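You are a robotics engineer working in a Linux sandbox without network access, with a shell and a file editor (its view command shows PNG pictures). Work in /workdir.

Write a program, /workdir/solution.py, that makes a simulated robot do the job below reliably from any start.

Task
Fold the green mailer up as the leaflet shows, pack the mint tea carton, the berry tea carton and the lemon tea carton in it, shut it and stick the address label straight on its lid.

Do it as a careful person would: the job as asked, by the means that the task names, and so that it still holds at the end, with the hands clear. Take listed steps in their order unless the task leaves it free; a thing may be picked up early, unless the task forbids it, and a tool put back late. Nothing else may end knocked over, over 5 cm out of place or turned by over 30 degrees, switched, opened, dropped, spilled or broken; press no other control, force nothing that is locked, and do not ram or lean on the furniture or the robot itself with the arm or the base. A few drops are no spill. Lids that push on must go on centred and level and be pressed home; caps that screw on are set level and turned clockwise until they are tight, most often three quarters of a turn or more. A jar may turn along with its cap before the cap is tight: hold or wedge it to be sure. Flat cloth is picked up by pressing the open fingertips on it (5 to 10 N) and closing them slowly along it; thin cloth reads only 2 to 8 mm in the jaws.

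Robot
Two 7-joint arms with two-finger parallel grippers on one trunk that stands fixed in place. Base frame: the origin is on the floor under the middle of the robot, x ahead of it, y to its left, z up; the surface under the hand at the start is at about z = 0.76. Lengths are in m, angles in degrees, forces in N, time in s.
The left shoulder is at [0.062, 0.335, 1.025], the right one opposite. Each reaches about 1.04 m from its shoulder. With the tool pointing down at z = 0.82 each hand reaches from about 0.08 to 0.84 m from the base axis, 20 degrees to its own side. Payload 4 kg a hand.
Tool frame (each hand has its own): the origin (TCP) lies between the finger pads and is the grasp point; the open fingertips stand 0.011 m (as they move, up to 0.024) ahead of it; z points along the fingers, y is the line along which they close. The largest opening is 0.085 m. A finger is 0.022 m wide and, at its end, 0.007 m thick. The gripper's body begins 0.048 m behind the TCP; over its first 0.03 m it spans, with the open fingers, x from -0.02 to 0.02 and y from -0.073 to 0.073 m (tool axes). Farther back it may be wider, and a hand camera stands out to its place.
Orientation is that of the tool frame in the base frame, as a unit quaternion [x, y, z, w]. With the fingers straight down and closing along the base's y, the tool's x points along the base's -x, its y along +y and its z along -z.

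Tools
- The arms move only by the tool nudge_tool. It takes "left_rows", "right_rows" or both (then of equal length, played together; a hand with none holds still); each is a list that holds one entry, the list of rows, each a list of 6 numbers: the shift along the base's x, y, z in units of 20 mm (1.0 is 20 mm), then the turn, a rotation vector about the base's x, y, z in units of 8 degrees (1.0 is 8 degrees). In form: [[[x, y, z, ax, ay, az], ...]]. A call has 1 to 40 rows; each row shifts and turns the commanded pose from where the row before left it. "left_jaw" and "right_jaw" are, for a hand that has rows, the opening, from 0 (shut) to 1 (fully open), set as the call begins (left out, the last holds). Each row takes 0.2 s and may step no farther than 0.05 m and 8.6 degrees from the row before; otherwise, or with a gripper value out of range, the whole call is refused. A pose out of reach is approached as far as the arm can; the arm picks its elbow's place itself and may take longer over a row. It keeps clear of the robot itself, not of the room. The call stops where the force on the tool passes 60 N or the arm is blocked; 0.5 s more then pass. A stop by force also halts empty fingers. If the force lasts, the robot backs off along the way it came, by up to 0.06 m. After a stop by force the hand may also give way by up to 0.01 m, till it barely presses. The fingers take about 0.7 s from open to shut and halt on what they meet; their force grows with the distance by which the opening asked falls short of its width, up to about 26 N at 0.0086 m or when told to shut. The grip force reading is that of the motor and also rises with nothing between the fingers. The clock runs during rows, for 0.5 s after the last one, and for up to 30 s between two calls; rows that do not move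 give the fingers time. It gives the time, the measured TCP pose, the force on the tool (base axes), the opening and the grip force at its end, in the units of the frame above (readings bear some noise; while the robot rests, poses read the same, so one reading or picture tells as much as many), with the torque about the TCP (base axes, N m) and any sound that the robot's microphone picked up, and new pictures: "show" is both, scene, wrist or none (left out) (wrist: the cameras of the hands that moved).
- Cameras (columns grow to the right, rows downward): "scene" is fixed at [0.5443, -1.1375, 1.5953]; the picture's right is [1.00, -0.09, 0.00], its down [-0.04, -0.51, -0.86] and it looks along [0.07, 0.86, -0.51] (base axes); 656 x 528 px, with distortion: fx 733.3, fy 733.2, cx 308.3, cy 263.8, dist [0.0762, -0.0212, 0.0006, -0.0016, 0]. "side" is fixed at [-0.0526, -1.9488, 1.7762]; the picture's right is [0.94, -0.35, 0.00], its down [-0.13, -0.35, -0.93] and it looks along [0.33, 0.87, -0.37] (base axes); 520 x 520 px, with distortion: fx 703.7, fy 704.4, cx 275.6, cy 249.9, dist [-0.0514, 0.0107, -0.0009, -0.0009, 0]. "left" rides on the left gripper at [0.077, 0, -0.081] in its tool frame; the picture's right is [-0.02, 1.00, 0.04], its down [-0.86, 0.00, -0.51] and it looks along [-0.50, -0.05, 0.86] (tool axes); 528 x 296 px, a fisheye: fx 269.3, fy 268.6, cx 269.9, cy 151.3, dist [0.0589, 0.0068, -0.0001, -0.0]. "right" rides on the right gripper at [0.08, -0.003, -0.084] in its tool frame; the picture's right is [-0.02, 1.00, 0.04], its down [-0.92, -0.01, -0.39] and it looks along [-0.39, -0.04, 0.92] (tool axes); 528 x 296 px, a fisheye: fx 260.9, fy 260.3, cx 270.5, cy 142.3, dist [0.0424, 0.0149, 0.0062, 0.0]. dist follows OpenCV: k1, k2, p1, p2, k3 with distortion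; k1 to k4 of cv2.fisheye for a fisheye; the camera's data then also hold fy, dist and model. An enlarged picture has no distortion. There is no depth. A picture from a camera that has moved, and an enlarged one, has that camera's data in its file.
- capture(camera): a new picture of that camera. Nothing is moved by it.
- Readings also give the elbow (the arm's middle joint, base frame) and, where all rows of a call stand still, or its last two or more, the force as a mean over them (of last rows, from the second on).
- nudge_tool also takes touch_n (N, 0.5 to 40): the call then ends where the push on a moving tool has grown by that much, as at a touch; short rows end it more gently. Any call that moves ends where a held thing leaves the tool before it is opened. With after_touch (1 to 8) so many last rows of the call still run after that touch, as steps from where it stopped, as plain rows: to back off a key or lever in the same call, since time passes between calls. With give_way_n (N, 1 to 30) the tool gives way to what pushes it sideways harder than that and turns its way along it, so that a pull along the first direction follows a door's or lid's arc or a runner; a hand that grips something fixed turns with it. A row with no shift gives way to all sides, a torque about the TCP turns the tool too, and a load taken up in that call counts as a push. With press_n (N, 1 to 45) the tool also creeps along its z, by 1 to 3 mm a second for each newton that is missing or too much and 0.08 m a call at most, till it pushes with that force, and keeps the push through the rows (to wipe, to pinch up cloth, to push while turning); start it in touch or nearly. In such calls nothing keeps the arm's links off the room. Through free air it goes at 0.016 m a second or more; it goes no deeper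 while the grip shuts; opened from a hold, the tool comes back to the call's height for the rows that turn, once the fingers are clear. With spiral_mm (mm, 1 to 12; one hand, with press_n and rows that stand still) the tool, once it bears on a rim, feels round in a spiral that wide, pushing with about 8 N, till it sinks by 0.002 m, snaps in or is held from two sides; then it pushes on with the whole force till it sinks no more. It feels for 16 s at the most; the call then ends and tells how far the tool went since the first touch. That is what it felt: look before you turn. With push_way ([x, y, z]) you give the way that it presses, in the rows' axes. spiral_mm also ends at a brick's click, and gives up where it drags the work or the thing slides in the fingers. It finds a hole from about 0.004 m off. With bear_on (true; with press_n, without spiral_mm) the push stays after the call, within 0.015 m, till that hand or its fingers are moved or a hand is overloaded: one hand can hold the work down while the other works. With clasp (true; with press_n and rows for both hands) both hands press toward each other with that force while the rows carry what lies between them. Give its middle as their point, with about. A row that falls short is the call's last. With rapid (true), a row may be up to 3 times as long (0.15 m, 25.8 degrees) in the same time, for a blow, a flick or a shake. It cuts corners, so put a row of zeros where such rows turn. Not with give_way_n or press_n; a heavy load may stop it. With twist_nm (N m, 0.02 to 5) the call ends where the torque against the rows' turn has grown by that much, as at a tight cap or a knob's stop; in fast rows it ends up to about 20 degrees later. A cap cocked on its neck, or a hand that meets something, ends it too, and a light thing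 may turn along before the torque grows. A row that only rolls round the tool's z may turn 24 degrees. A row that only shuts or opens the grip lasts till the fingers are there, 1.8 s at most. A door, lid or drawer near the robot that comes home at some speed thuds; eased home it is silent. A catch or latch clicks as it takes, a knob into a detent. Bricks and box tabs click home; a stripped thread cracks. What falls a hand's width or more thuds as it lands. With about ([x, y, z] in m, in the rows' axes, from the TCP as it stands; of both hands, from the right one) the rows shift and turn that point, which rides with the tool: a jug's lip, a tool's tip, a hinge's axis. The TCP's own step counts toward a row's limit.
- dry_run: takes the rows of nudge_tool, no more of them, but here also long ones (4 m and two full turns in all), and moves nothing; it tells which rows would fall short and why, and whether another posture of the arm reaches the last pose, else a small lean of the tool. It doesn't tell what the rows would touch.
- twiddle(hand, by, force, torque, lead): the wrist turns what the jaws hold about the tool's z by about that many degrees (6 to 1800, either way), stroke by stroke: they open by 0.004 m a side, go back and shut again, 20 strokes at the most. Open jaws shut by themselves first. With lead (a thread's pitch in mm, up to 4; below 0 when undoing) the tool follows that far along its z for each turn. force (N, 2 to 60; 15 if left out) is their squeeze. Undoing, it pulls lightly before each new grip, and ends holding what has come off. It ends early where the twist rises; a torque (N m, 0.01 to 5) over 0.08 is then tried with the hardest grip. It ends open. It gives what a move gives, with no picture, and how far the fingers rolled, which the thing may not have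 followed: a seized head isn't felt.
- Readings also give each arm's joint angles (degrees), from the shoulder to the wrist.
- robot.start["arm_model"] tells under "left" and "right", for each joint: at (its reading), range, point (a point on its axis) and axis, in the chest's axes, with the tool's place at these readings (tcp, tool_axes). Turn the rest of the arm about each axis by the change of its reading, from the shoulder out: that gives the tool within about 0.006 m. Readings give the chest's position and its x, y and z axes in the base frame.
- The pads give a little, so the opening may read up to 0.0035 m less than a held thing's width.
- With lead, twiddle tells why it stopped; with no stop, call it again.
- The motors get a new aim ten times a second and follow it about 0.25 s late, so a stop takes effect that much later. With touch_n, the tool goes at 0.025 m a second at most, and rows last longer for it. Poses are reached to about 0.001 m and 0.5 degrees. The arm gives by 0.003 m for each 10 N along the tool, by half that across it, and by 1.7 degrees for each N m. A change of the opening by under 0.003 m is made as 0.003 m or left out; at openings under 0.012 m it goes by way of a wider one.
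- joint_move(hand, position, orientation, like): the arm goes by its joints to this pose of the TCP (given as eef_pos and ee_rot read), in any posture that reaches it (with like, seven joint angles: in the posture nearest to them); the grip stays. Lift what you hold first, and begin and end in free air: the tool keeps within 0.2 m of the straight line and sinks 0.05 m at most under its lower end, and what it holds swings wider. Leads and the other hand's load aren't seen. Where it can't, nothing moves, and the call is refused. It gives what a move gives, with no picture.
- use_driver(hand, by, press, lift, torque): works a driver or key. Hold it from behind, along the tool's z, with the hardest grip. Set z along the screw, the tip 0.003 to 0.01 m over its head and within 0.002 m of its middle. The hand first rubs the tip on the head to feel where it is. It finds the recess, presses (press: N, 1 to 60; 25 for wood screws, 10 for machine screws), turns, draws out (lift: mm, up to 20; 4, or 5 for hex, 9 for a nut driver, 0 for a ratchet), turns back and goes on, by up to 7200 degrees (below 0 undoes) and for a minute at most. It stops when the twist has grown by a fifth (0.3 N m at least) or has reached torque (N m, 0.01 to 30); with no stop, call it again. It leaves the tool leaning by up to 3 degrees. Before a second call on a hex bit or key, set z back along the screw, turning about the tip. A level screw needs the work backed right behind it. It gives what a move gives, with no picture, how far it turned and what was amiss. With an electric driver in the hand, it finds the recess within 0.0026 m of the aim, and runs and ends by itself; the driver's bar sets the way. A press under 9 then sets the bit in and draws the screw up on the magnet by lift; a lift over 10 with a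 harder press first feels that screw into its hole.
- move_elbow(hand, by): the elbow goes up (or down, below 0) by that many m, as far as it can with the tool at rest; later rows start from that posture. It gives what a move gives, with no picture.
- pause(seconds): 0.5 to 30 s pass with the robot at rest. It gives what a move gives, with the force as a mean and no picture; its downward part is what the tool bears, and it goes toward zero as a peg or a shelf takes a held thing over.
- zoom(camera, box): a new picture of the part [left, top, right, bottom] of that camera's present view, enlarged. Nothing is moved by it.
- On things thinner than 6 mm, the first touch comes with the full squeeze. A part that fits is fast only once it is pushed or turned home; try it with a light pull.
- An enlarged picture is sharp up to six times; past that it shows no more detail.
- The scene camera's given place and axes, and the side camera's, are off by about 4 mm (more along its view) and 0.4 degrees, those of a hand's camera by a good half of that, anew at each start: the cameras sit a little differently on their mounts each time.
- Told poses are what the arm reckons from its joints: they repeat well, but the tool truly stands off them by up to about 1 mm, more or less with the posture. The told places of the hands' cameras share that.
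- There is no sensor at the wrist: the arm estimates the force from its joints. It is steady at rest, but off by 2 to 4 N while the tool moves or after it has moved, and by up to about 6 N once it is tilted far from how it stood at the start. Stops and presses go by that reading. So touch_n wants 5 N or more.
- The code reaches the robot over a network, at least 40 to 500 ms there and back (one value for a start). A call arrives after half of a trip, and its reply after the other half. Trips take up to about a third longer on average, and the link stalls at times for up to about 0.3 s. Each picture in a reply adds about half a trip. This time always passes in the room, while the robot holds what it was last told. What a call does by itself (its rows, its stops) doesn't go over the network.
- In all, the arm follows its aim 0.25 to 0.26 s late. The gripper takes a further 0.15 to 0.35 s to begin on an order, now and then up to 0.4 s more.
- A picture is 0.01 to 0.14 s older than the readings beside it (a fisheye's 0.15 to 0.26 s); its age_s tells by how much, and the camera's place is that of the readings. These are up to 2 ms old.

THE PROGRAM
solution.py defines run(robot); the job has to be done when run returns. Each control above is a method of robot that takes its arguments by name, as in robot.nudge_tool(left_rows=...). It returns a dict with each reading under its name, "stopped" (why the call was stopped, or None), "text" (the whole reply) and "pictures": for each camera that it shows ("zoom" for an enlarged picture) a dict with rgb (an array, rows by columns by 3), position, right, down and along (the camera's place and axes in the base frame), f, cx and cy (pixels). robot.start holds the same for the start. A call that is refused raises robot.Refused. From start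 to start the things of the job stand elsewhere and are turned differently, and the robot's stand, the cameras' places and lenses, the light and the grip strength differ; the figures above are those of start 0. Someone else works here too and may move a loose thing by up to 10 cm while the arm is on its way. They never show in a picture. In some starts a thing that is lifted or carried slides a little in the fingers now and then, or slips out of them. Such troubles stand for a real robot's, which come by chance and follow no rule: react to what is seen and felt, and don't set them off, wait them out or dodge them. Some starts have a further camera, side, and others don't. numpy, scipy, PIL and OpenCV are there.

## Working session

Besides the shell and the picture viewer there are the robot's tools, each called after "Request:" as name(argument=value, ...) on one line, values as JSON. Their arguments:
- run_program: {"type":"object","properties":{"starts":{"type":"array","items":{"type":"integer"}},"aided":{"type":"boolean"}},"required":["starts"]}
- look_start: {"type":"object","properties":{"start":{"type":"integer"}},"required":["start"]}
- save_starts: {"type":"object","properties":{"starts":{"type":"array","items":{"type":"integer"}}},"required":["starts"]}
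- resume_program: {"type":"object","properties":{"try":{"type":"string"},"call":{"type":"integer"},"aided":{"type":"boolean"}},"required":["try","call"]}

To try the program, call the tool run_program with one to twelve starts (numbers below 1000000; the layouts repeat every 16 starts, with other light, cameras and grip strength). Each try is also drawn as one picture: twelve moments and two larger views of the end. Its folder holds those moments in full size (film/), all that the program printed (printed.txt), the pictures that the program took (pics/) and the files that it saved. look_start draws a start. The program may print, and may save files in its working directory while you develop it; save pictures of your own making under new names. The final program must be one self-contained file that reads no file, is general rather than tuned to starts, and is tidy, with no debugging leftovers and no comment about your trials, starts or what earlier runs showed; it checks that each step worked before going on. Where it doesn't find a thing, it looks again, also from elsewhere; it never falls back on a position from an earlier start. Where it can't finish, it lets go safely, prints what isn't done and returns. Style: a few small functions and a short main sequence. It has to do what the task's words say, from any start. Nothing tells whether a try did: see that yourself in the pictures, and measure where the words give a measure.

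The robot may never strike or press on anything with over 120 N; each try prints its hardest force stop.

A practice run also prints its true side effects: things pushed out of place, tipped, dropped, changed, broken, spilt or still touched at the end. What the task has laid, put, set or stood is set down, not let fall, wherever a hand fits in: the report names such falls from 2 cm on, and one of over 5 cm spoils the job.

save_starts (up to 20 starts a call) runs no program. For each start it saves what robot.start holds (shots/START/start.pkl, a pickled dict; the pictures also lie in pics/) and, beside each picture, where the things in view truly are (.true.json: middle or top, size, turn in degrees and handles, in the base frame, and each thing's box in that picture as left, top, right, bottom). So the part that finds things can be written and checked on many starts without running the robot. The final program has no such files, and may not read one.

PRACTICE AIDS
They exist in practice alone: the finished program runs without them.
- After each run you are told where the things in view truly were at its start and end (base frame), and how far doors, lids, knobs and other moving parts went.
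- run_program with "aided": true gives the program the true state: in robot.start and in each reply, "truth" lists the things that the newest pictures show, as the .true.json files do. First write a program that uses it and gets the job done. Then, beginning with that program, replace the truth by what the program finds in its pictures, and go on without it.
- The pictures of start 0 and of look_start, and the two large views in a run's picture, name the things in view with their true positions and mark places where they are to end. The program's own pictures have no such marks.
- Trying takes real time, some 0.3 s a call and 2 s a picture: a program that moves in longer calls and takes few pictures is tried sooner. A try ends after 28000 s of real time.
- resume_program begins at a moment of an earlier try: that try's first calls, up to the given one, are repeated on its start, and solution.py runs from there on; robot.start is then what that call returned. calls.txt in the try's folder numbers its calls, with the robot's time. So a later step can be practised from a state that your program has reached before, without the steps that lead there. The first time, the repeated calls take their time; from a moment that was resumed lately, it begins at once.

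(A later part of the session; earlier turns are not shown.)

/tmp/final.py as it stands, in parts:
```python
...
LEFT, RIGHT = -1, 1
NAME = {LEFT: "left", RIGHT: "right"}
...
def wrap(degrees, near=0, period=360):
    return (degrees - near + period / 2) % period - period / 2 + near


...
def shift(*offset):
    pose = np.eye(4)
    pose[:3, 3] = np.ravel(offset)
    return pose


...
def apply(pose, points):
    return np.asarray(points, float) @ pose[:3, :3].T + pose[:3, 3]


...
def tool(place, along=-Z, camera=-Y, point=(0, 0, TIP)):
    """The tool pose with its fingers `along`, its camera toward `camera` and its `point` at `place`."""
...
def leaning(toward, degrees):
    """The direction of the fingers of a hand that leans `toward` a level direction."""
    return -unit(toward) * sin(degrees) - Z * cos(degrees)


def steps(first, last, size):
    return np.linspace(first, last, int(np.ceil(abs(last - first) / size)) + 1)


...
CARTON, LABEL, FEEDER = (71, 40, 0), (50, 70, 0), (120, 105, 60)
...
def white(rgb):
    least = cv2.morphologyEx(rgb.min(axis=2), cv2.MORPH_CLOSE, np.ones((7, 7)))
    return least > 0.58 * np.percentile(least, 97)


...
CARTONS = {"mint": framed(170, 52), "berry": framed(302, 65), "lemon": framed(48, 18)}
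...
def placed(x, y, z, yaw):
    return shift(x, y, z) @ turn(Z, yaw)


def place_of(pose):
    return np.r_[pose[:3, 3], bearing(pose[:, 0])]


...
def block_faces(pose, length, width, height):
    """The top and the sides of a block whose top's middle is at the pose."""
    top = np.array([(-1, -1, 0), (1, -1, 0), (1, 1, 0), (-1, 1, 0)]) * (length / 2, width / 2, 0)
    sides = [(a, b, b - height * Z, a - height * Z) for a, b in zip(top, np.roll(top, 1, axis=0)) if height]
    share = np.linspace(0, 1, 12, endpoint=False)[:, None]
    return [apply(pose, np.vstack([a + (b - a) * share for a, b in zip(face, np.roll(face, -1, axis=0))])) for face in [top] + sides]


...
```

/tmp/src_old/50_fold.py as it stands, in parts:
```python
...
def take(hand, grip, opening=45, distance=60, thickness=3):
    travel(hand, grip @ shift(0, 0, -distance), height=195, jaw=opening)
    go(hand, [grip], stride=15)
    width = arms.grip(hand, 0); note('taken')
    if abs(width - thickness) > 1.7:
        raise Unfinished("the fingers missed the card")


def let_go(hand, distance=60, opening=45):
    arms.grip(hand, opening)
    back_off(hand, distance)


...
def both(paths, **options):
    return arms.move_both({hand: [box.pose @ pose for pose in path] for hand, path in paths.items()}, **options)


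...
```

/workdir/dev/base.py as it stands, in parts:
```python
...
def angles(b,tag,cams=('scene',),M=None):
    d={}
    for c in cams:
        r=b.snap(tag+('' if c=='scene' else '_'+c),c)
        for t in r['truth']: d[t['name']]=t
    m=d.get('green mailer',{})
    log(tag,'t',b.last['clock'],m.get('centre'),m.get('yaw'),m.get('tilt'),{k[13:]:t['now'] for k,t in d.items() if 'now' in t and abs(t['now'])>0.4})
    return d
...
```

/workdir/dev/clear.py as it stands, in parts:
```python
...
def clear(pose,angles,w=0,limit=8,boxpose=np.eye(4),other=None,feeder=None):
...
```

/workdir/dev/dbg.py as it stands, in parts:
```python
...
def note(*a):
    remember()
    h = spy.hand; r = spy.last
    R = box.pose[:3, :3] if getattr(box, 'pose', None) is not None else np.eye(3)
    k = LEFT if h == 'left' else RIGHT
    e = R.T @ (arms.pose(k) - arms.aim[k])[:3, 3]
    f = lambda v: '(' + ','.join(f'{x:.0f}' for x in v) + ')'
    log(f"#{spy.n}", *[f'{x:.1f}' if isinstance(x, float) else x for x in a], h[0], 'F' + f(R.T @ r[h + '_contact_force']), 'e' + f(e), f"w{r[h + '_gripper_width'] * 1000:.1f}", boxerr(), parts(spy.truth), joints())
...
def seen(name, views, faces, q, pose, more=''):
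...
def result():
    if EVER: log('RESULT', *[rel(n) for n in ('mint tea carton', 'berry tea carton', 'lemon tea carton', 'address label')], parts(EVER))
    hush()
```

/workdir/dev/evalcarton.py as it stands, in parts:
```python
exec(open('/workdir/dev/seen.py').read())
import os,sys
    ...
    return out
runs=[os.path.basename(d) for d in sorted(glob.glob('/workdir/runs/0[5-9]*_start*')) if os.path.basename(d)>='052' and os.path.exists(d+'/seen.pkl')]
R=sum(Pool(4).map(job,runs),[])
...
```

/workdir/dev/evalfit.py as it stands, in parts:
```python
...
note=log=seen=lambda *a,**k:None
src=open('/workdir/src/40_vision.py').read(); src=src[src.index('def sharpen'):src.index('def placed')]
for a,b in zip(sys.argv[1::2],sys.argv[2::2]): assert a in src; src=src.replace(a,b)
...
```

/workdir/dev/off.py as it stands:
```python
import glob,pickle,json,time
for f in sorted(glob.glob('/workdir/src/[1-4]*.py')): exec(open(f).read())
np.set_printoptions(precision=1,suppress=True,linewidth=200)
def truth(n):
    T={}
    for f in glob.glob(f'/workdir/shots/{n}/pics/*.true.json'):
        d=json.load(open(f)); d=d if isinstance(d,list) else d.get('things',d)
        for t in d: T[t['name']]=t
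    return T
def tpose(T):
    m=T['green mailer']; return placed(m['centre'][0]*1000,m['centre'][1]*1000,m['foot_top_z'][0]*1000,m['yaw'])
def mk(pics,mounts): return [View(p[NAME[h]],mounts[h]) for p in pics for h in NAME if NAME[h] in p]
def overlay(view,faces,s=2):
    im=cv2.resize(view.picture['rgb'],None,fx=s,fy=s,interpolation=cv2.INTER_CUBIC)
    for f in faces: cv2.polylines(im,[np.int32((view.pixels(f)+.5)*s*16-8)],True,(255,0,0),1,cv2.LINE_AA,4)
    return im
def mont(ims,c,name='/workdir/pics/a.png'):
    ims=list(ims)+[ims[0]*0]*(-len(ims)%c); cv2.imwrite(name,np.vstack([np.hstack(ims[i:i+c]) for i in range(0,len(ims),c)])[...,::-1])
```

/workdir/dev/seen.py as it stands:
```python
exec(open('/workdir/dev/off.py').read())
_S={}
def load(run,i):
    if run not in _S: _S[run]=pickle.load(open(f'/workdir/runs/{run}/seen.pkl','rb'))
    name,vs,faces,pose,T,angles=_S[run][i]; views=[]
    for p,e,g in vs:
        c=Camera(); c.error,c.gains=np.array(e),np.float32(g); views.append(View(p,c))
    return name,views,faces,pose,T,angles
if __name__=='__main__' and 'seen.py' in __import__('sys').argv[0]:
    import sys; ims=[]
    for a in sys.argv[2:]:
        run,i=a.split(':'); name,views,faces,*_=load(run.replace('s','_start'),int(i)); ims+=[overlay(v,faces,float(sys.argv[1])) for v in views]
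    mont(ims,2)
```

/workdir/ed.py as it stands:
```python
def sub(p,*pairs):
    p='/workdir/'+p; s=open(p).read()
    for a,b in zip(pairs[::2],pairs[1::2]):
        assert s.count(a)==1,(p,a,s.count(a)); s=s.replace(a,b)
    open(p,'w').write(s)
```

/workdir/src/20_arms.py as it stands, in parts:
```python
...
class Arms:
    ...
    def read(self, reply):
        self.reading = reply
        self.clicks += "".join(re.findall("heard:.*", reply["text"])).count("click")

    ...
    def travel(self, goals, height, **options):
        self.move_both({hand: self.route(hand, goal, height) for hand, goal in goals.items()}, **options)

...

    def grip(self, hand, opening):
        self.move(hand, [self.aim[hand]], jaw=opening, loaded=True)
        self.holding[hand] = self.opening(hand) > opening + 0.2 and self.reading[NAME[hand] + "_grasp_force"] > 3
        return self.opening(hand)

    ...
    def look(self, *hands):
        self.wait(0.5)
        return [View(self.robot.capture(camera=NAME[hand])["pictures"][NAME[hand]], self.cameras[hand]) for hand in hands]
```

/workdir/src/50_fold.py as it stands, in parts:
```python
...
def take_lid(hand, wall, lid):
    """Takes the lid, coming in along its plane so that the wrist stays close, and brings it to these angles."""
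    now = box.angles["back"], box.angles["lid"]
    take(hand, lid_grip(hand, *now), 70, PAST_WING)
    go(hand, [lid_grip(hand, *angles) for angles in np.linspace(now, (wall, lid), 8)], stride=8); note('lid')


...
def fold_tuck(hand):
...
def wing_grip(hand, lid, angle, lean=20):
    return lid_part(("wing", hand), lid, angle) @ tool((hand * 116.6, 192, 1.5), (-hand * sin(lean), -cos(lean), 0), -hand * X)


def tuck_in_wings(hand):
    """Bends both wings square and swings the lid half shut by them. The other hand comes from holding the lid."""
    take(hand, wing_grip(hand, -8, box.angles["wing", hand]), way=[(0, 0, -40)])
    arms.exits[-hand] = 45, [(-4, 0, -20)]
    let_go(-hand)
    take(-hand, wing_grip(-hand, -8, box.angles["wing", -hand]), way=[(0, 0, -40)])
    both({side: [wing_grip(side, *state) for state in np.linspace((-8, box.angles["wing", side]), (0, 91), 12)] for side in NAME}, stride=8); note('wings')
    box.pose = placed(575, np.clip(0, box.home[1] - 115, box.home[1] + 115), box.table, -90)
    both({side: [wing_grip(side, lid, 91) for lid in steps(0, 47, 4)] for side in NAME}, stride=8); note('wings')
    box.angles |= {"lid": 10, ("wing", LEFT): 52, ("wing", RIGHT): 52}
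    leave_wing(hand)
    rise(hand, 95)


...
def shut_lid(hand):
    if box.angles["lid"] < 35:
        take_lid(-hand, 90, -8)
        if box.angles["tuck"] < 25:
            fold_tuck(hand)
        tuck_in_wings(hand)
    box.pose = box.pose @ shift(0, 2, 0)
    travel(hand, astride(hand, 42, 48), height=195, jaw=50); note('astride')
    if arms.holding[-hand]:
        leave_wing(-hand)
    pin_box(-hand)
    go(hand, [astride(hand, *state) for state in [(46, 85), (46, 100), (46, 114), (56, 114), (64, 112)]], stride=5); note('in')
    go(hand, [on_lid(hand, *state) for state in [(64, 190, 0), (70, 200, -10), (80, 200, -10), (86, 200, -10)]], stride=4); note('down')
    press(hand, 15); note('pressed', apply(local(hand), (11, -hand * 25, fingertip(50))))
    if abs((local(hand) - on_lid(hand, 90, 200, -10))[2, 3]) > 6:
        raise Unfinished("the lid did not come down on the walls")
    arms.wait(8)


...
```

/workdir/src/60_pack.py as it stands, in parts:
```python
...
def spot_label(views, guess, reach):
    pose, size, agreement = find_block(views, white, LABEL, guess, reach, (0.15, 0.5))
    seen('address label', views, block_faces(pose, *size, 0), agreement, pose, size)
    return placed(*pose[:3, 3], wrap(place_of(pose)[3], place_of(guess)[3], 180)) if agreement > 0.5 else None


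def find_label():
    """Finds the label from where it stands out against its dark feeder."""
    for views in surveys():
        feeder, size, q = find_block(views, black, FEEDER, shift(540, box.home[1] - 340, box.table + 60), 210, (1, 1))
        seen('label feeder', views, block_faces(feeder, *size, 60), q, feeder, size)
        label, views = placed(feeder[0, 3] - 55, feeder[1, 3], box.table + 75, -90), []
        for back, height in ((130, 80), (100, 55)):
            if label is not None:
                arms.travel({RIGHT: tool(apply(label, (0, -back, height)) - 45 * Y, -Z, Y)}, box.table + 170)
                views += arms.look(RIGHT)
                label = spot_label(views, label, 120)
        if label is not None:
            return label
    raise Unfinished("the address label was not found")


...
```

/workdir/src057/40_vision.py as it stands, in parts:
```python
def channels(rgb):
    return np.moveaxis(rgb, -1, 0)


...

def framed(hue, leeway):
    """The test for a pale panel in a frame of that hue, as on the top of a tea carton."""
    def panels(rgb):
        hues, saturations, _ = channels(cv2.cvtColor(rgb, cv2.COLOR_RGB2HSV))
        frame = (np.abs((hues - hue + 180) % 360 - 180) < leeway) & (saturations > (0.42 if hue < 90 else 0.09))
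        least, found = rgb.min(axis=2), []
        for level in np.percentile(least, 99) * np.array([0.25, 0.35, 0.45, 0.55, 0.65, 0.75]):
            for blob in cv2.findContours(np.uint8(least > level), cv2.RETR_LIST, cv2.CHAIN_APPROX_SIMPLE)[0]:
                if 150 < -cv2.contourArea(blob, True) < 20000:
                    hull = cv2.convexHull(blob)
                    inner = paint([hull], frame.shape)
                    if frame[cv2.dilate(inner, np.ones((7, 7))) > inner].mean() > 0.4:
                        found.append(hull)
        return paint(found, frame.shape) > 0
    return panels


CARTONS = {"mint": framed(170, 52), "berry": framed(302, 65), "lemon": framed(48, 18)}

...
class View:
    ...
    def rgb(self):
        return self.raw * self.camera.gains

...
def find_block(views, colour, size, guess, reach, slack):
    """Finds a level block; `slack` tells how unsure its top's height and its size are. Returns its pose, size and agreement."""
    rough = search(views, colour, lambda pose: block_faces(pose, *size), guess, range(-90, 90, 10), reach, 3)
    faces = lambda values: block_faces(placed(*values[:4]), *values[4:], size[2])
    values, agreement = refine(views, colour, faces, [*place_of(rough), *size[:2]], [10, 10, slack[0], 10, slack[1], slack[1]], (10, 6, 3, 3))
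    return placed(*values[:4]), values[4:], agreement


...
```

View /workdir/pics/a.png

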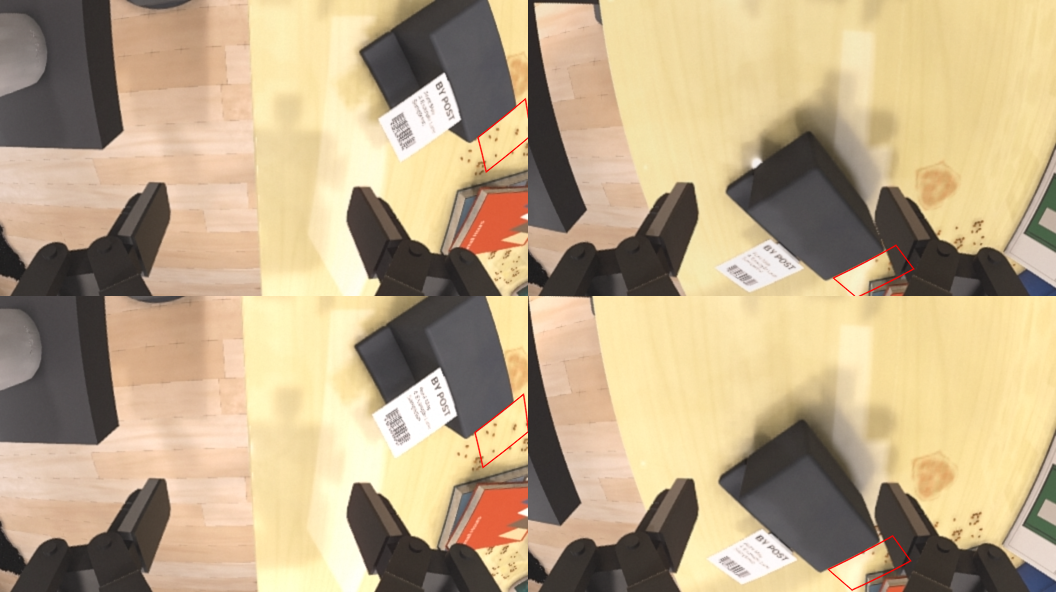

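```bash
cd /workdir && cat > dev/labelviews.py <<'EOF'
exec(open('/workdir/dev/seen.py').read())
import os
def labelviews():
    out=[]
    for d in sorted(glob.glob('/workdir/runs/0[5-9]*_start*')):
        run=os.path.basename(d)
        if run<'056' or not os.path.exists(d+'/seen.pkl'): continue
        S=pickle.load(open(d+'/seen.pkl','rb')); names=[s[0] for s in S]
        if 'label feeder' in names:
            i=names.index('label feeder'); out.append((run,i,[j for j in range(i,len(S)) if names[j]=='address label']))
    return out
EOF
cat > /tmp/t.py <<'EOF'
exec(open('/workdir/dev/labelviews.py').read())
ims=[];done=set()
for run,i,js in labelviews():
    lay=int(run[9:])%16
    if lay in done: continue
    done.add(lay); v=load(run,js[0])[1][0]; im=np.uint8(np.clip(v.picture['rgb']*v.camera.gains,0,255))[:220,200:].copy(); cv2.putText(im,f'{lay}',(5,20),0,.7,(255,0,0),2); ims.append(im); print(run,i,js); _S.clear()
mont(ims,4)
EOF
python3 /tmp/t.py | tr '\n' ';'
```

```text
056_start28 37 [38, 39, 41, 44];057_start18 36 [37, 38, 40, 42];057_start22 37 [38, 39, 41, 43];057_start23 36 [37, 38, 40, 42];057_start25 42 [43, 44, 46, 48];057_start30 36 [37, 38, 40, 42];057_start31 37 [38, 39, 41, 43];057_start32 36 [37, 38, 40, 42];062_start1025 39 [40, 41, 43, 45];062_start2019 37 [38, 39, 41, 43];062_start3028 36 [37, 38, 40, 42];062_start5016 40 [41, 42, 44, 46];062_start6026 40 [41, 42, 44, 46];062_start7019 36 [37, 38, 40, 42];062_start8029 40 [41, 42, 44, 45, 47, 48, 50, 51, 53, 54, 56, 57, 59, 60, 62, 63, 65, 66];
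```

View /workdir/pics/a.png

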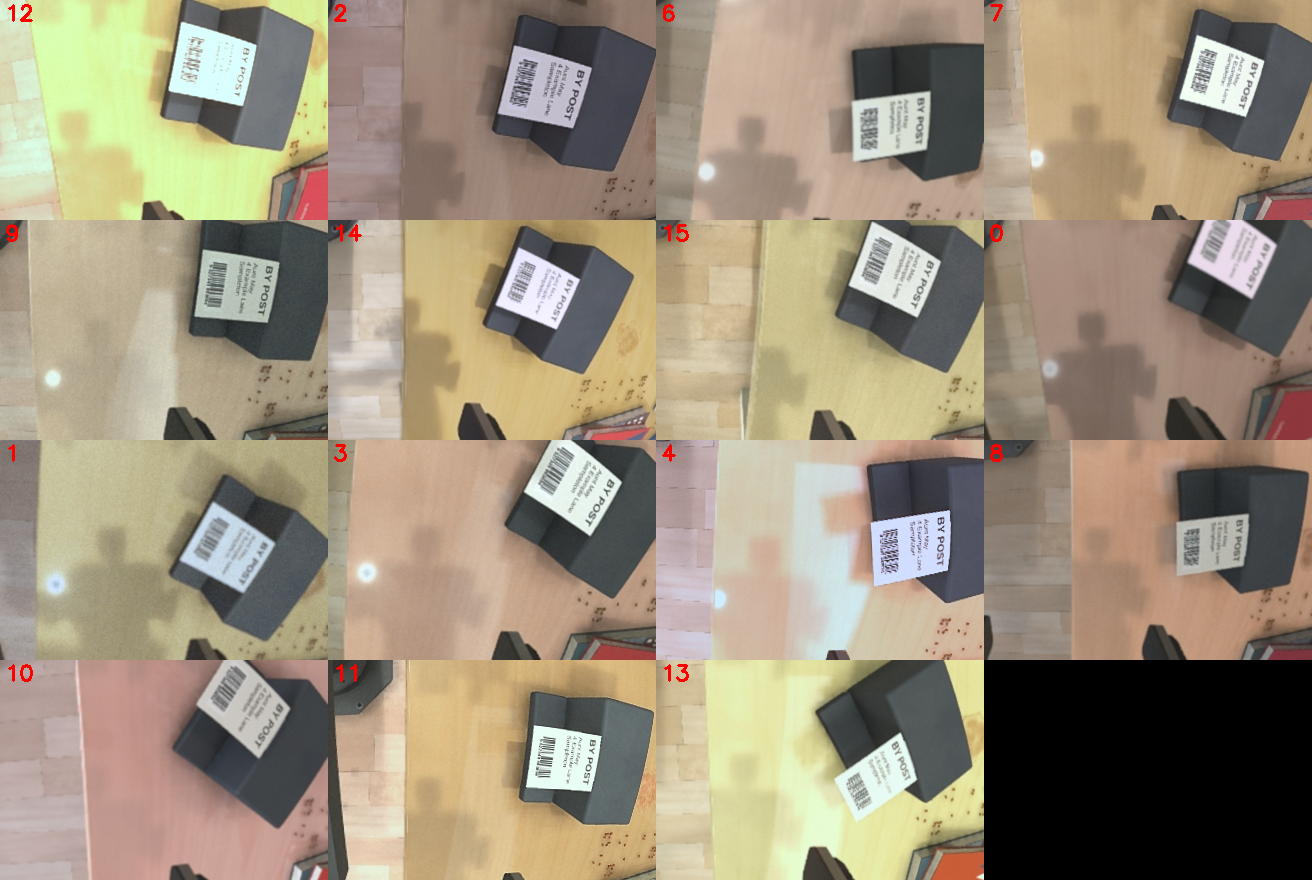

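```bash
cd /workdir && cat > /tmp/t.py <<'EOF'
exec(open('/workdir/dev/labelviews.py').read())
ims=[]
for run,i,js in labelviews():
    L=load(run,js[1])[3] if '8029' not in run else placed(494,-385,826,-51)
    L=placed(*L[:3,3],wrap(place_of(L)[3],-90,180))
    for k in ([i] if '8029' not in run else [40,43,46]):
        name,views,faces,F,*_=load(run,k); e=place_of(np.linalg.inv(L)@F); e[3]=wrap(e[3],0,180); print(run,place_of(L),e)
    if run[9:] in ('8029','22','3028'): ims+=[overlay(v,faces,1) for v in views[1::2]]
    _S.clear()
mont(ims,2)
EOF
python3 /tmp/t.py
```

```text
056_start28 [ 484.5 -321.2  838.9 -101.2] [  1.3  54.7 -14.7   1.2]
057_start18 [ 567.7 -190.8  834.6  -92.6] [  8.   58.2 -14.4  14.4]
057_start22 [ 543.9 -448.7  838.2  -76.4] [  1.4  56.4 -15.    1. ]
057_start23 [ 473.7 -358.5  827.2  -99.3] [  1.4  54.3 -14.5   2.6]
057_start25 [ 528.6 -276.1  827.6  -93.2] [  2.6  55.3 -14.7   5.2]
057_start30 [ 430.8 -241.8  828.4 -102.1] [ -0.1  52.9 -14.5   2.1]
057_start31 [ 449.6 -286.9  835.9 -108.2] [  0.4  53.9 -14.8   3.6]
057_start32 [ 535.1 -247.7  834.4 -115. ] [ -0.7  52.  -15.  -86.4]
062_start1025 [ 402.2 -416.1  834.8 -115. ] [-59.   54.3 -15.2 -10.4]
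062_start2019 [ 508.4 -268.6  836.6 -110.1] [ -0.6  64.5 -15.1  26.4]
062_start3028 [ 483.8 -356.5  841.8  -75.6] [ -1.7  50.2 -14.4  -0. ]
062_start5016 [ 445.3 -288.1  836.   -75.9] [  1.1  59.1 -14.6  -5.5]
062_start6026 [ 564.4 -339.   841.3 -125.3] [ -8.3  55.3 -14.8 -80.2]
062_start7019 [ 388.2 -254.4  835.8  -91.7] [  0.4  52.3 -13.8   1.3]
062_start8029 [ 494. -385.  826.  -51.] [  5.6  55.7 -14.7  -8. ]
062_start8029 [ 494. -385.  826.  -51.] [  8.9  59.1 -14.7 -10.7]
062_start8029 [ 494. -385.  826.  -51.] [ -2.3  54.4 -13.7  -0.2]
```

View /workdir/pics/a.png

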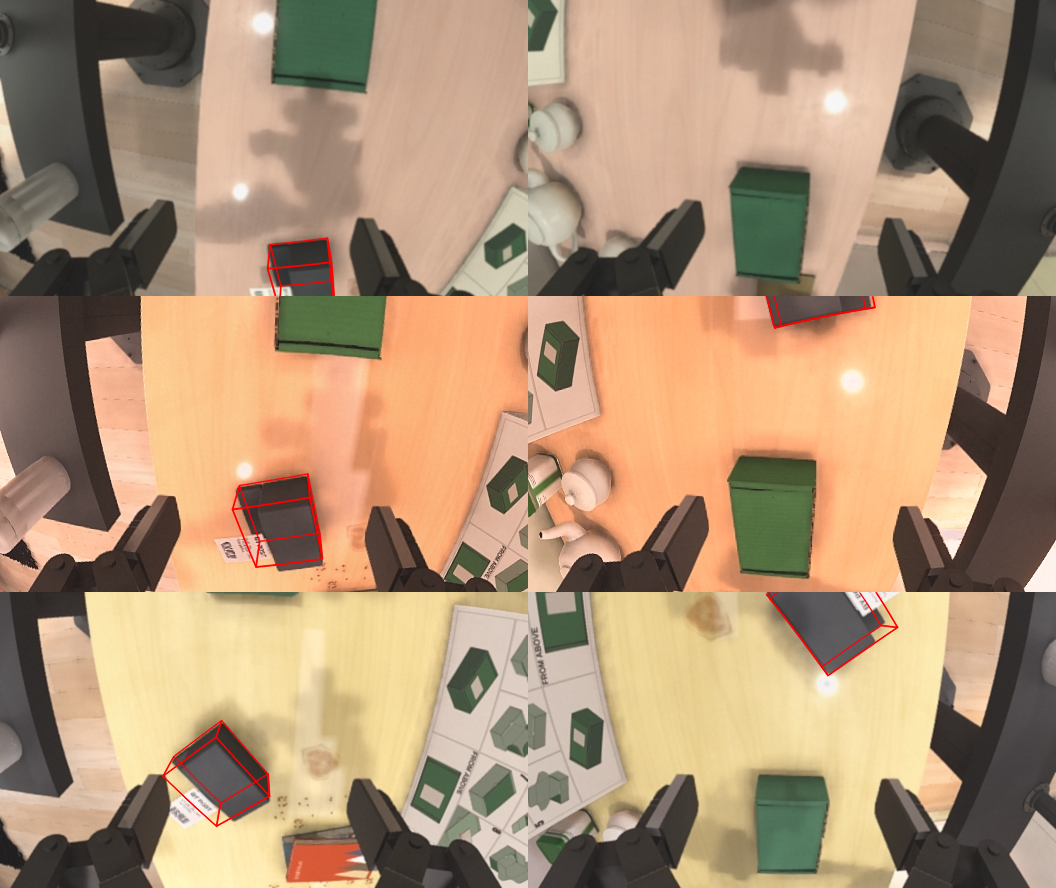

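```bash
cd /workdir && cp -r src src062 && cat > /tmp/e.py <<'EOF'
import sys; sys.path.insert(0,'/workdir')
from ed import sub
sub('src/40_vision.py', '''def framed(hue, leeway):
    """The test for a pale panel in a frame of that hue, as on the top of a tea carton."""
    def panels(rgb):
        hues, saturations, _ = channels(cv2.cvtColor(rgb, cv2.COLOR_RGB2HSV))
        frame = (np.abs((hues - hue + 180) % 360 - 180) < leeway) & (saturations > (0.42 if hue < 90 else 0.09))
        least, found = rgb.min(axis=2), []
''', '''def tinted(hue, leeway, saturation):
    def test(rgb):
        hues, saturations, _ = channels(cv2.cvtColor(rgb, cv2.COLOR_RGB2HSV))
        return (np.abs(wrap(hues - hue)) < leeway) & (saturations > saturation)
    return test


def framed(colour):
    """The test for a pale panel with that colour around it, as on the top of a tea carton."""
    def panels(rgb):
        frame, least, found = colour(rgb), rgb.min(axis=2), []
''', '''CARTONS = {"mint": framed(170, 52), "berry": framed(302, 65), "lemon": framed(48, 18)}''',
'''CARTONS = {"mint": framed(tinted(170, 52, 0.1)), "berry": framed(tinted(302, 62, 0.09)), "lemon": framed(tinted(48, 20, 0.29))}''')
EOF
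python3 /tmp/e.py; cat > /tmp/t.py <<'EOF'
exec(open('/workdir/dev/labelviews.py').read())
def dim(rgb):
    light=rgb.max(axis=2); return light<0.6*cv2.dilate(light,np.ones((15,15)))
for run,i,js in labelviews():
    L=load(run,js[1])[3] if '8029' not in run else placed(494,-385,826,-51)
    L=placed(*L[:3,3],wrap(place_of(L)[3],-90,180)); views=load(run,js[1])[1]; out=''
    for col in (black,dim):
      for vs in (views[:1],views):
        P,_,q=find_block(vs,framed(col),LABEL,placed(L[0,3]+30,L[1,3]-20,L[2,3],-90),120,(.15,.5)); e=place_of(np.linalg.inv(L)@P); e[3]=wrap(e[3],0,180); out+=f' {q:.2f} {e[[0,1,3]]}'
    print(run[9:],out); _S.clear()
EOF
python3 /tmp/t.py
```

```text
28  0.25 [ 16.7   7.7 -26.6] 0.65 [-0.3  0.1 -0. ] 0.25 [ 16.7   7.7 -26.6] 0.65 [-0.3  0.1 -0. ]
18  0.96 [-0.2 -0.3  0.1] 0.75 [-0.2 -0.4  0.1] 0.96 [-0.2 -0.3  0.1] 1.00 [-0. -0.  0.]
22  1.00 [-0.4 -0.4 -0.2] 1.00 [-0.  -0.3 -0.1] 1.00 [-0.4 -0.4 -0.2] 1.00 [-0.  -0.3 -0.1]
23  0.94 [ 0.3 -0.2  0. ] 0.98 [ 0.  0. -0.] 0.98 [ 0.3 -0.2  0. ] 1.00 [ 0. -0. -0.]
25  0.98 [ 0.1 -0.2  0. ] 0.99 [-0.  -0.1  0.1] 1.00 [ 0.1 -0.2  0. ] 1.00 [-0.  -0.1  0. ]
30  1.00 [-0.1 -0.1  0. ] 1.00 [-0. -0. -0.] 1.00 [-0.1 -0.1  0. ] 1.00 [-0. -0. -0.]
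31  1.00 [-0.1 -0.   0. ] 1.00 [ 0. -0.  0.] 1.00 [-0.1 -0.   0. ] 1.00 [ 0. -0.  0.]
32  0.43 [ 14.2  10.6 -14.8] 0.65 [ 0.  -0.1 -0.1] 0.97 [ 0.1 -0.4  0.1] 0.99 [ 0.  -0.1  0. ]
1025  0.52 [-1.1 -0.7  0.3] 0.52 [-0.7 -0.6  0.3] 0.52 [-1.1 -0.7  0.3] 0.52 [-0.7 -0.6  0.3]
2019  0.98 [-0.4  0.   0. ] 0.99 [ 0. -0.  0.] 0.98 [-0.4  0.   0. ] 0.99 [ 0. -0.  0.]
3028  0.25 [167.9 101.  -54.1] 0.21 [173.2 110.6  22. ] 0.25 [167.9 101.  -54.1] 0.13 [172.   89.8  54.8]
5016  1.00 [-0.1 -0.5 -0. ] 1.00 [-0.  -0.7  0. ] 1.00 [-0.1 -0.5 -0. ] 1.00 [-0.  -0.7  0. ]
6026  0.93 [0.3 0.  0.1] 0.96 [-0.  0. -0.] 0.93 [0.3 0.  0.1] 0.96 [-0.  0. -0.]
7019  1.00 [ 0.1 -0.2 -0. ] 1.00 [-0. -0. -0.] 1.00 [ 0.1 -0.2 -0. ] 1.00 [-0. -0. -0.]
8029  0.75 [-13.7 129.4  89.5] 0.20 [81.4 55.9 -2. ] 0.75 [-13.7 129.4  89.5] 0.20 [81.4 55.9 -2. ]
```

```bash
cd /workdir && cat > /tmp/t.py <<'EOF'
exec(open('/workdir/dev/labelviews.py').read())
def dim(rgb):
    light=rgb.max(axis=2); return light<0.6*cv2.dilate(light,np.ones((15,15)))
ims=[]
for run,i,js in labelviews():
    if run[9:] not in ('28','1025','3028','8029'): continue
    for v in load(run,js[1])[1]:
        im=np.uint8(np.clip(v.rgb,0,255)); cv2.drawContours(im,cv2.findContours(np.uint8(framed(dim)(v.rgb)),0,1)[0],-1,(255,0,0),1); ims.append(im[:,130:])
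mont(ims,4)
EOF
python3 /tmp/t.py
```

```text
(no output)
```

View /workdir/pics/a.png

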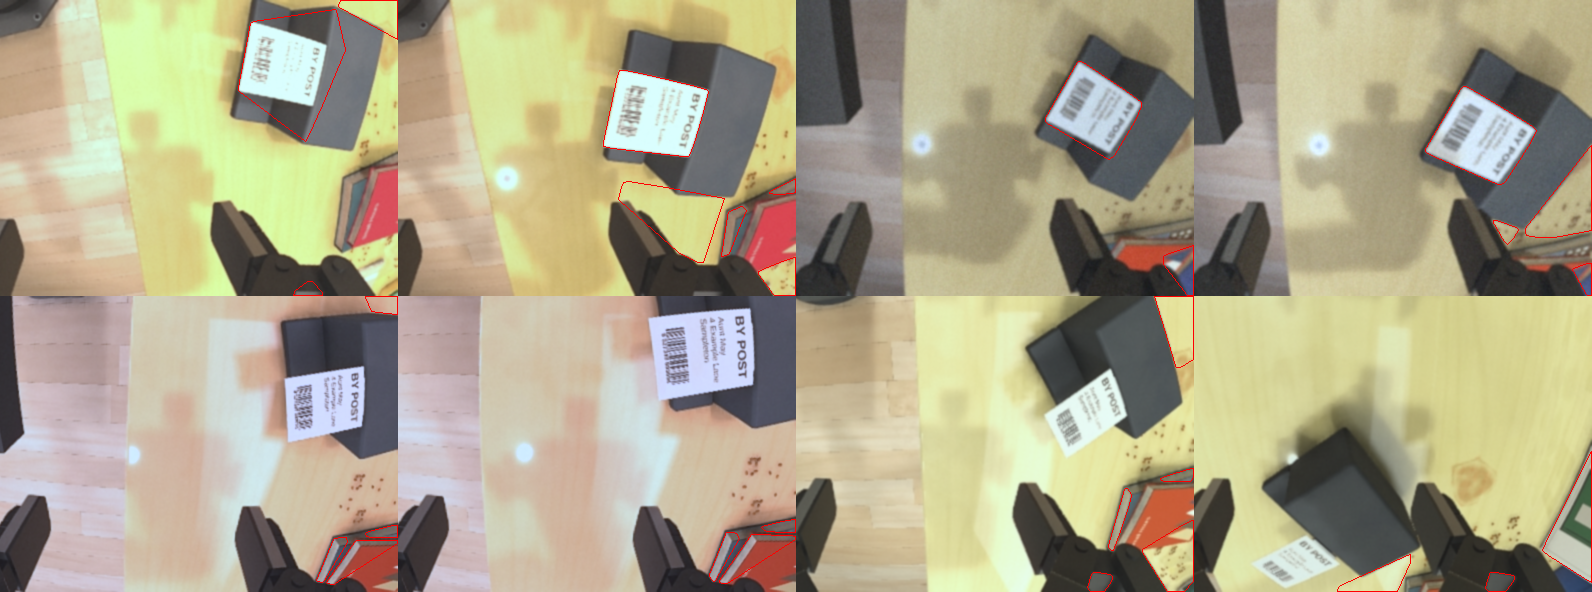

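```bash
cd /workdir && cat > /tmp/t.py <<'EOF'
exec(open('/workdir/dev/labelviews.py').read())
def mkp(k,t):
    def printed(rgb):
        light=rgb[...,1]; paper=cv2.morphologyEx(light,cv2.MORPH_CLOSE,np.ones((7,7)))
        ink=(light<0.8*paper)&white(rgb)
        return white(rgb)&(cv2.blur(np.float32(ink),(k,k))>t)
    return printed
ims=[]
for run,i,js in labelviews():
    L=load(run,js[1])[3] if '8029' not in run else placed(494,-385,826,-51)
    L=placed(*L[:3,3],wrap(place_of(L)[3],-90,180)); views=load(run,js[1])[1]; out=''
    for col in (mkp(51,.01),mkp(71,.02)):
      for vs in (views[:1],views):
        P,_,q=find_block(vs,col,LABEL,placed(L[0,3]+30,L[1,3]-20,L[2,3],-90),120,(.15,.5)); e=place_of(np.linalg.inv(L)@P); e[3]=wrap(e[3],0,180); out+=f' {q:.2f} {e[[0,1,3]]}'
    print(run[9:],out)
    if run[9:] in ('28','1025','3028','8029'):
      for v in views:
        im=np.uint8(np.clip(v.rgb,0,255)); cv2.drawContours(im,cv2.findContours(np.uint8(col(v.rgb)),1,1)[0],-1,(255,0,0),1); ims.append(im[:,130:])
    _S.clear()
mont(ims,4)
EOF
python3 /tmp/t.py | sed 's/  */ /g'
```

```text
28 0.67 [ 0.4 -0.3 -0.1] 0.82 [-0.1 0. 0.2] 0.29 [ 0.3 -22.4 -0.4] 0.56 [-0.2 0.1 -0.1]
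18 1.00 [-0.2 -0.2 0.1] 1.00 [-0. -0. 0.] 1.00 [-0.2 -0.2 0.1] 1.00 [-0. -0. 0.]
22 0.62 [-0.3 0.1 -0.2] 0.70 [0. 0.1 0. ] 0.65 [-0.3 0.1 -0.3] 0.69 [-0. 0. -0.]
23 1.00 [ 0.3 -0.1 0.1] 1.00 [ 0. 0. -0.] 1.00 [ 0.3 -0.1 0.1] 1.00 [ 0. 0. -0.]
25 1.00 [ 0.1 -0.2 -0.1] 0.89 [-0. 0. -0.] 0.98 [ 0.1 -0.2 -0.1] 0.85 [-0. -0.1 -0. ]
30 0.92 [-0.1 -0.1 0. ] 0.92 [-0. -0. 0.] 0.08 [ 2.2 16.1 -37. ] 0.11 [ -0. 13.4 -34.7]
31 0.96 [-0.1 0. 0. ] 0.97 [-0. -0. -0.] 0.96 [-0.1 0. 0. ] 0.96 [-0. -0. -0.]
32 0.54 [120.1 96.6 -59.2] 0.55 [-0.3 0.4 -0.5] 0.21 [118.3 88.9 -45. ] 0.13 [-12.6 -1.5 -12.3]
1025 0.58 [-0.9 1.9 -0. ] 0.53 [-0.5 2.1 -0.5] 0.15 [ -5.8 19.3 -40.4] 0.14 [ 0.3 21.1 -1.6]
2019 1.00 [-0.4 -0. -0.1] 0.99 [ 0. -0. 0.] 1.00 [-0.4 -0. -0.1] 0.99 [ 0. -0. 0.]
3028 0.65 [ 0.1 -0.3 -0.1] 0.67 [-0. -0. 0.] 0.65 [ 0.1 -0.3 -0.1] 0.67 [-0. -0. 0.]
5016 0.65 [-0.1 0.2 -0.1] 0.70 [ 0. -0. 0.] 0.79 [-0.1 -0.5 0.1] 0.78 [ 0. -0.4 0.1]
6026 0.98 [0.2 0. 0.1] 0.96 [0. 0. 0.] 0.98 [0.2 0. 0.1] 0.93 [0. 0. 0.]
7019 1.00 [ 0.1 -0.2 -0. ] 0.99 [-0. -0. 0.] 1.00 [ 0.1 -0.2 -0. ] 0.99 [-0. -0. 0.]
8029 0.58 [ 0.6 1. -0.6] 0.39 [10.6 11.3 89.5] 0.46 [10.6 11.1 89.1] 0.28 [ 0.7 1.1 -0.4]
```

View /workdir/pics/a.png

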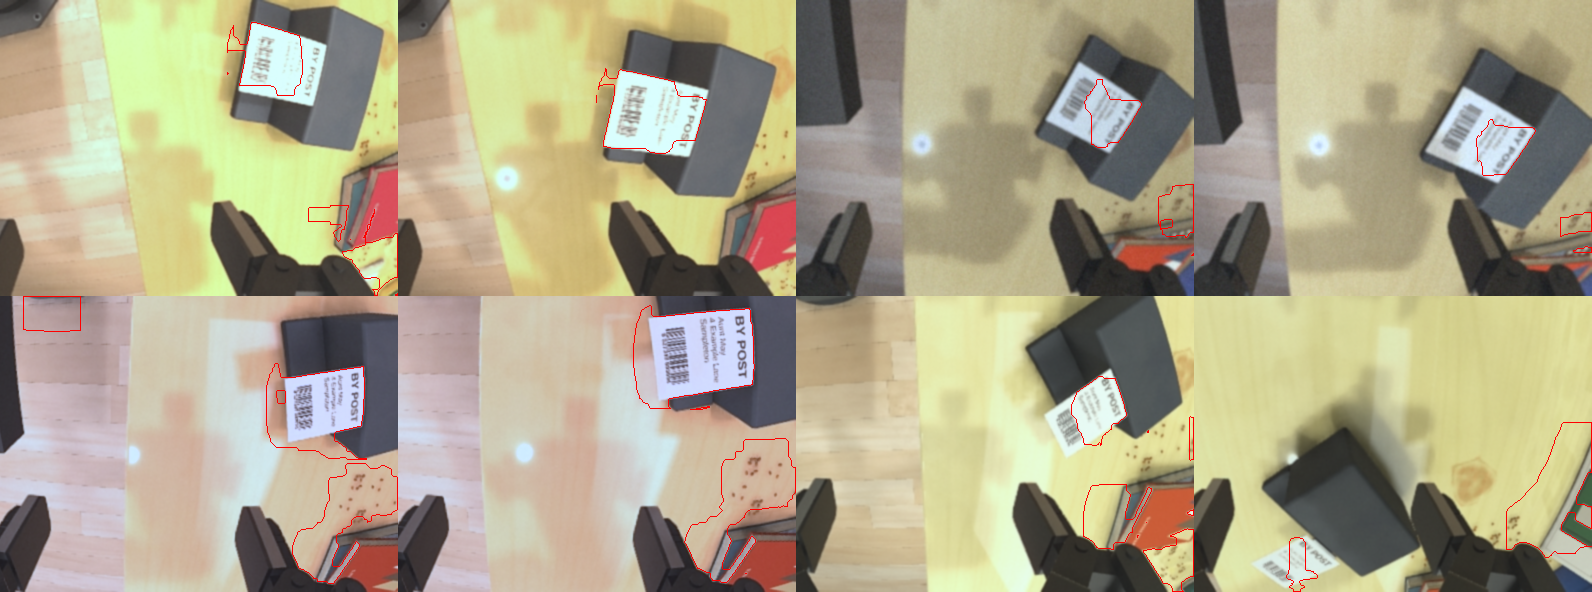

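```bash
cd /workdir && cat > /tmp/e.py <<'EOF'
import sys; sys.path.insert(0,'/workdir')
from ed import sub
sub('src/60_pack.py', '''        feeder, size, q = find_block(views, black, FEEDER, shift(540, box.home[1] - 340, box.table + 60), 210, (1, 1))
        seen('label feeder', views, block_faces(feeder, *size, 60), q, feeder, size)
        label, views = placed(feeder[0, 3] - 55, feeder[1, 3], box.table + 75, -90), []
        for back, height in ((130, 80), (100, 55)):
            if label is not None:
                arms.travel({RIGHT: tool(apply(label, (0, -back, height)) - 45 * Y, -Z, Y)}, box.table + 170)
                views += arms.look(RIGHT)
                label = spot_label(views, label, 120)
        if label is not None:
            return label
''', '''        feeder = find_block(views, black, FEEDER, shift(540, box.home[1] - 340, box.table + 60), 210, (1, 1))[0]
        seen('label feeder', views, block_faces(feeder, *FEEDER), 1, feeder)
        for yaw in (-90, -55, -125):
            label, views = placed(*feeder[:2, 3], box.table + 75, yaw) @ shift(0, -55, 0), []
            for back, height in ((140, 70), (112, 40)):
                if label is not None:
                    arms.travel({RIGHT: label @ tool((49, -back, height), leaning(X, 15), -X)}, box.table + 170)
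                    views += arms.look(RIGHT)
                    label = spot_label(views, label, 102)
            if label is not None:
                return label
''')
sub('src/20_arms.py', '''    def grip(self, hand, opening):
''', '''    def spread_elbows(self):
        """Lowers both elbows outward, so that they stay apart when the hands work close together."""
        for name in NAME.values():
            with contextlib.suppress(self.robot.Refused):
                self.read(self.robot.move_elbow(hand=name, by=1.19 - self.reading[name + "_elbow"][2]))

    def grip(self, hand, opening):
''')
sub('src/50_fold.py', '''def tuck_in_wings(hand):
    """Bends both wings square and swings the lid half shut by them. The other hand comes from holding the lid."""
    take(hand, wing_grip(hand, -8, box.angles["wing", hand]), way=[(0, 0, -40)])
    arms.exits[-hand] = 45, [(-4, 0, -20)]
    let_go(-hand)
    take(-hand, wing_grip(-hand, -8, box.angles["wing", -hand]), way=[(0, 0, -40)])
    both({side: [wing_grip(side, *state) for state in np.linspace((-8, box.angles["wing", side]), (0, 91), 12)] for side in NAME}, stride=8); note('wings')
''', '''def tuck_in_wings(hand, lid):
    """Bends both wings square and swings the lid half shut by them."""
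    for side in (hand, -hand):
        let_go(side)
        take(side, wing_grip(side, lid, box.angles["wing", side]), way=[(0, 0, -40)])
    arms.spread_elbows(); note('elbows')
    both({side: [wing_grip(side, *state) for state in np.linspace((lid, box.angles["wing", side]), (0, 91), 12)] for side in NAME}, stride=8); note('wings')
    box.angles |= {"lid": 0, ("wing", LEFT): 48, ("wing", RIGHT): 48}
''', '''    both({side: [wing_grip(side, lid, 91) for lid in steps(0, 47, 4)] for side in NAME}, stride=8); note('wings')
    box.angles |= {"lid": 10, ("wing", LEFT): 52, ("wing", RIGHT): 52}
''', '''    both({side: [wing_grip(side, angle, 91) for angle in steps(0, 47, 4)] for side in NAME}, stride=8); note('wings')
''', '''    if box.angles["lid"] < 35:
        take_lid(-hand, 90, -8)
        if box.angles["tuck"] < 25:
            fold_tuck(hand)
        tuck_in_wings(hand)
''', '''    if box.angles["wing", -hand] < 20:
        take_lid(-hand, 90, -8)
        if box.angles["tuck"] < 25:
            fold_tuck(hand)
        arms.exits[-hand] = 45, [(-4, 0, -20)]
        tuck_in_wings(hand, -8)
    elif box.angles["lid"] < 35:
        tuck_in_wings(hand, box.angles["lid"])
''')
EOF
python3 /tmp/e.py; cat st.py; grep -h "tea carton\"" -A14 shots/{0,1,2,3}/pics/*scene*.true.json 2>/dev/null | head -0; python3 - <<'EOF'
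exec(open('/workdir/dev/off.py').read())
import os
for n in sorted(os.listdir('/workdir/shots'),key=int)[:20]:
    T=truth(n); print(n,[np.round(np.multiply(T[k]['size'],1000)).astype(int).tolist() for k in T if k.endswith('tea carton')],T.get('label feeder',{}).get('size'),end=' | ')
EOF
```

```text
import sys,pickle
S=pickle.load(open(f'/workdir/runs/{sys.argv[1]}/states.pkl','rb')); n=int(sys.argv[2])
k=max([k for k in S if k<=n] or [min(S)]) if len(sys.argv)<4 else int(sys.argv[3])
open('/workdir/dev/state.py','w').write(f'N0 = {n}\nSTATE = {S[k]!r}\n'); print('state',k,'for call',n)
0 [[82, 49, 17], [82, 49, 17], [82, 49, 17]] None | 1 [[86, 51, 16], [86, 51, 16], [86, 51, 16]] [0.12, 0.118, 0.075] | 2 [[86, 52, 16], [86, 52, 16], [86, 52, 16]] [0.12, 0.118, 0.075] | 3 [[85, 51, 17], [85, 51, 17], [85, 51, 17]] [0.12, 0.118, 0.075] | 4 [[75, 45, 18], [75, 45, 18], [75, 45, 18]] None | 5 [[85, 51, 18], [85, 51, 18], [85, 51, 18]] None | 6 [[82, 49, 16], [82, 49, 16], [82, 49, 16]] None | 7 [[80, 48, 16], [80, 48, 16], [80, 48, 16]] None | 8 [[76, 45, 18], [76, 45, 18], [76, 45, 18]] None | 9 [[86, 52, 16], [86, 52, 16], [86, 52, 16]] [0.12, 0.118, 0.075] | 10 [[77, 46, 16], [77, 46, 16], [77, 46, 16]] [0.12, 0.118, 0.075] | 11 [[82, 49, 16], [82, 49, 16], [82, 49, 16]] None | 12 [[83, 50, 16], [83, 50, 16], [83, 50, 16]] None | 13 [[75, 45, 17], [75, 45, 17], [75, 45, 17]] None | 14 [[77, 46, 17], [77, 46, 17], [77, 46, 17]] None | 15 [[83, 50, 16], [83, 50, 16], [83, 50, 16]] None | 
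```

```bash
cd /workdir && cat > /tmp/t.py <<'EOF'
exec(open('/workdir/dev/seen.py').read())
import os
H=[17,16,16,17,18,18,16,16,18,16,16,16,16,17,17,16]
for d in sorted(glob.glob('/workdir/runs/057_*')+glob.glob('/workdir/runs/062_*')):
    run=os.path.basename(d); S=pickle.load(open(d+'/seen.pkl','rb')); out=''
    table=[s for s in S if s[0]=='mailer'][-1][3][2,3]
    for layer,n in enumerate(CARTONS):
        js=[i for i,s in enumerate(S) if s[0].startswith(n)]; f=S[js[-2]][2][0]; size=(np.linalg.norm(f[0]-f[12]),np.linalg.norm(f[12]-f[24]),0)
        _,views,_,P0,*_=load(run,js[-1])
        P,sz,q=find_block(views,CARTONS[n],size,placed(P0[0,3],P0[1,3],table+25,-90),132,(15,.3))
        out+=f' | {q:.2f} {(P-P0)[:2,3]} {P[2,3]-table-3-H[int(run[9:])%16]*(layer+1):.0f} r{size[1]/size[0]:.2f}'
    print(run[9:],out); _S.clear()
EOF
python3 /tmp/t.py | sed 's/  */ /g'
```

```text
18 | 0.69 [3.8 0.9] -9 r0.57 | 0.73 [0. 0.] 3 r0.55 | 0.75 [4.6 1. ] -6 r0.52
22 | 0.73 [-8.6 -0.2] 16 r0.55 | 0.65 [-8.6 0.7] 15 r0.55 | 1.00 [ 1. -0.1] 1 r0.55
23 | 0.92 [-0.9 0. ] 4 r0.58 | 0.73 [-4.9 -0.7] 15 r0.55 | 0.77 [-4.3 -0.8] 14 r0.55
25 | 0.67 [-5.7 3.1] 18 r0.55 | 0.85 [-0. -0.] 3 r0.55 | 0.67 [-3.8 0.2] 22 r0.57
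30 | 0.90 [-4.8 -0.4] 13 r0.54 | 1.00 [ 0.3 -0. ] -2 r0.55 | 1.00 [ 0.4 -0. ] -2 r0.55
31 | 0.73 [-4.9 -0.3] 16 r0.55 | 0.75 [ 0.1 -0.1] 2 r0.55 | 0.83 [-6.4 -0.2] 13 r0.61
32 | 1.00 [-0.4 0. ] 1 r0.55 | 1.00 [4.4 0.3] -11 r0.52 | 0.67 [-0. 1.] 2 r0.57
1025 | 1.00 [3.4 0.3] -7 r0.52 | 0.58 [-8.3 1.1] 15 r0.55 | 1.00 [0.2 0. ] 3 r0.55
2019 | 0.94 [-0.4 -0. ] 2 r0.55 | 0.88 [-0.5 -0. ] 2 r0.55 | 0.50 [ 8.4 -3.9] -6 r0.61
3028 | 0.73 [-4.6 -2.3] 12 r0.55 | 0.90 [ 0.3 -0.1] -3 r0.61 | 0.46 [-13.9 -6.2] -28 r0.55
4021 | 0.65 [-4.6 3.1] 15 r0.54 | 0.83 [-0.5 2.3] 0 r0.55 | 0.52 [ 2.5 -2.4] -5 r0.61
5016 | 1.00 [ 0.6 -0. ] -4 r0.55 | 1.00 [0.1 0. ] -3 r0.55 | 1.00 [ 6.1 -0. ] -19 r0.58
6026 | 0.65 [-4.4 3. ] 14 r0.55 | 0.69 [ 0.2 -4.1] 1 r0.55 | 0.65 [-1.9 -4.1] 7 r0.55
7019 | 1.00 [-0.6 -0.1] 3 r0.55 | 0.83 [ 0.4 -2.1] 2 r0.55 | 0.98 [0.9 0.1] 1 r0.55
8029 | 1.00 [0.8 0.1] -3 r0.55 | 1.00 [ 0.5 -0. ] -2 r0.55 | 1.00 [-1.3 -0.1] 2 r0.54
```

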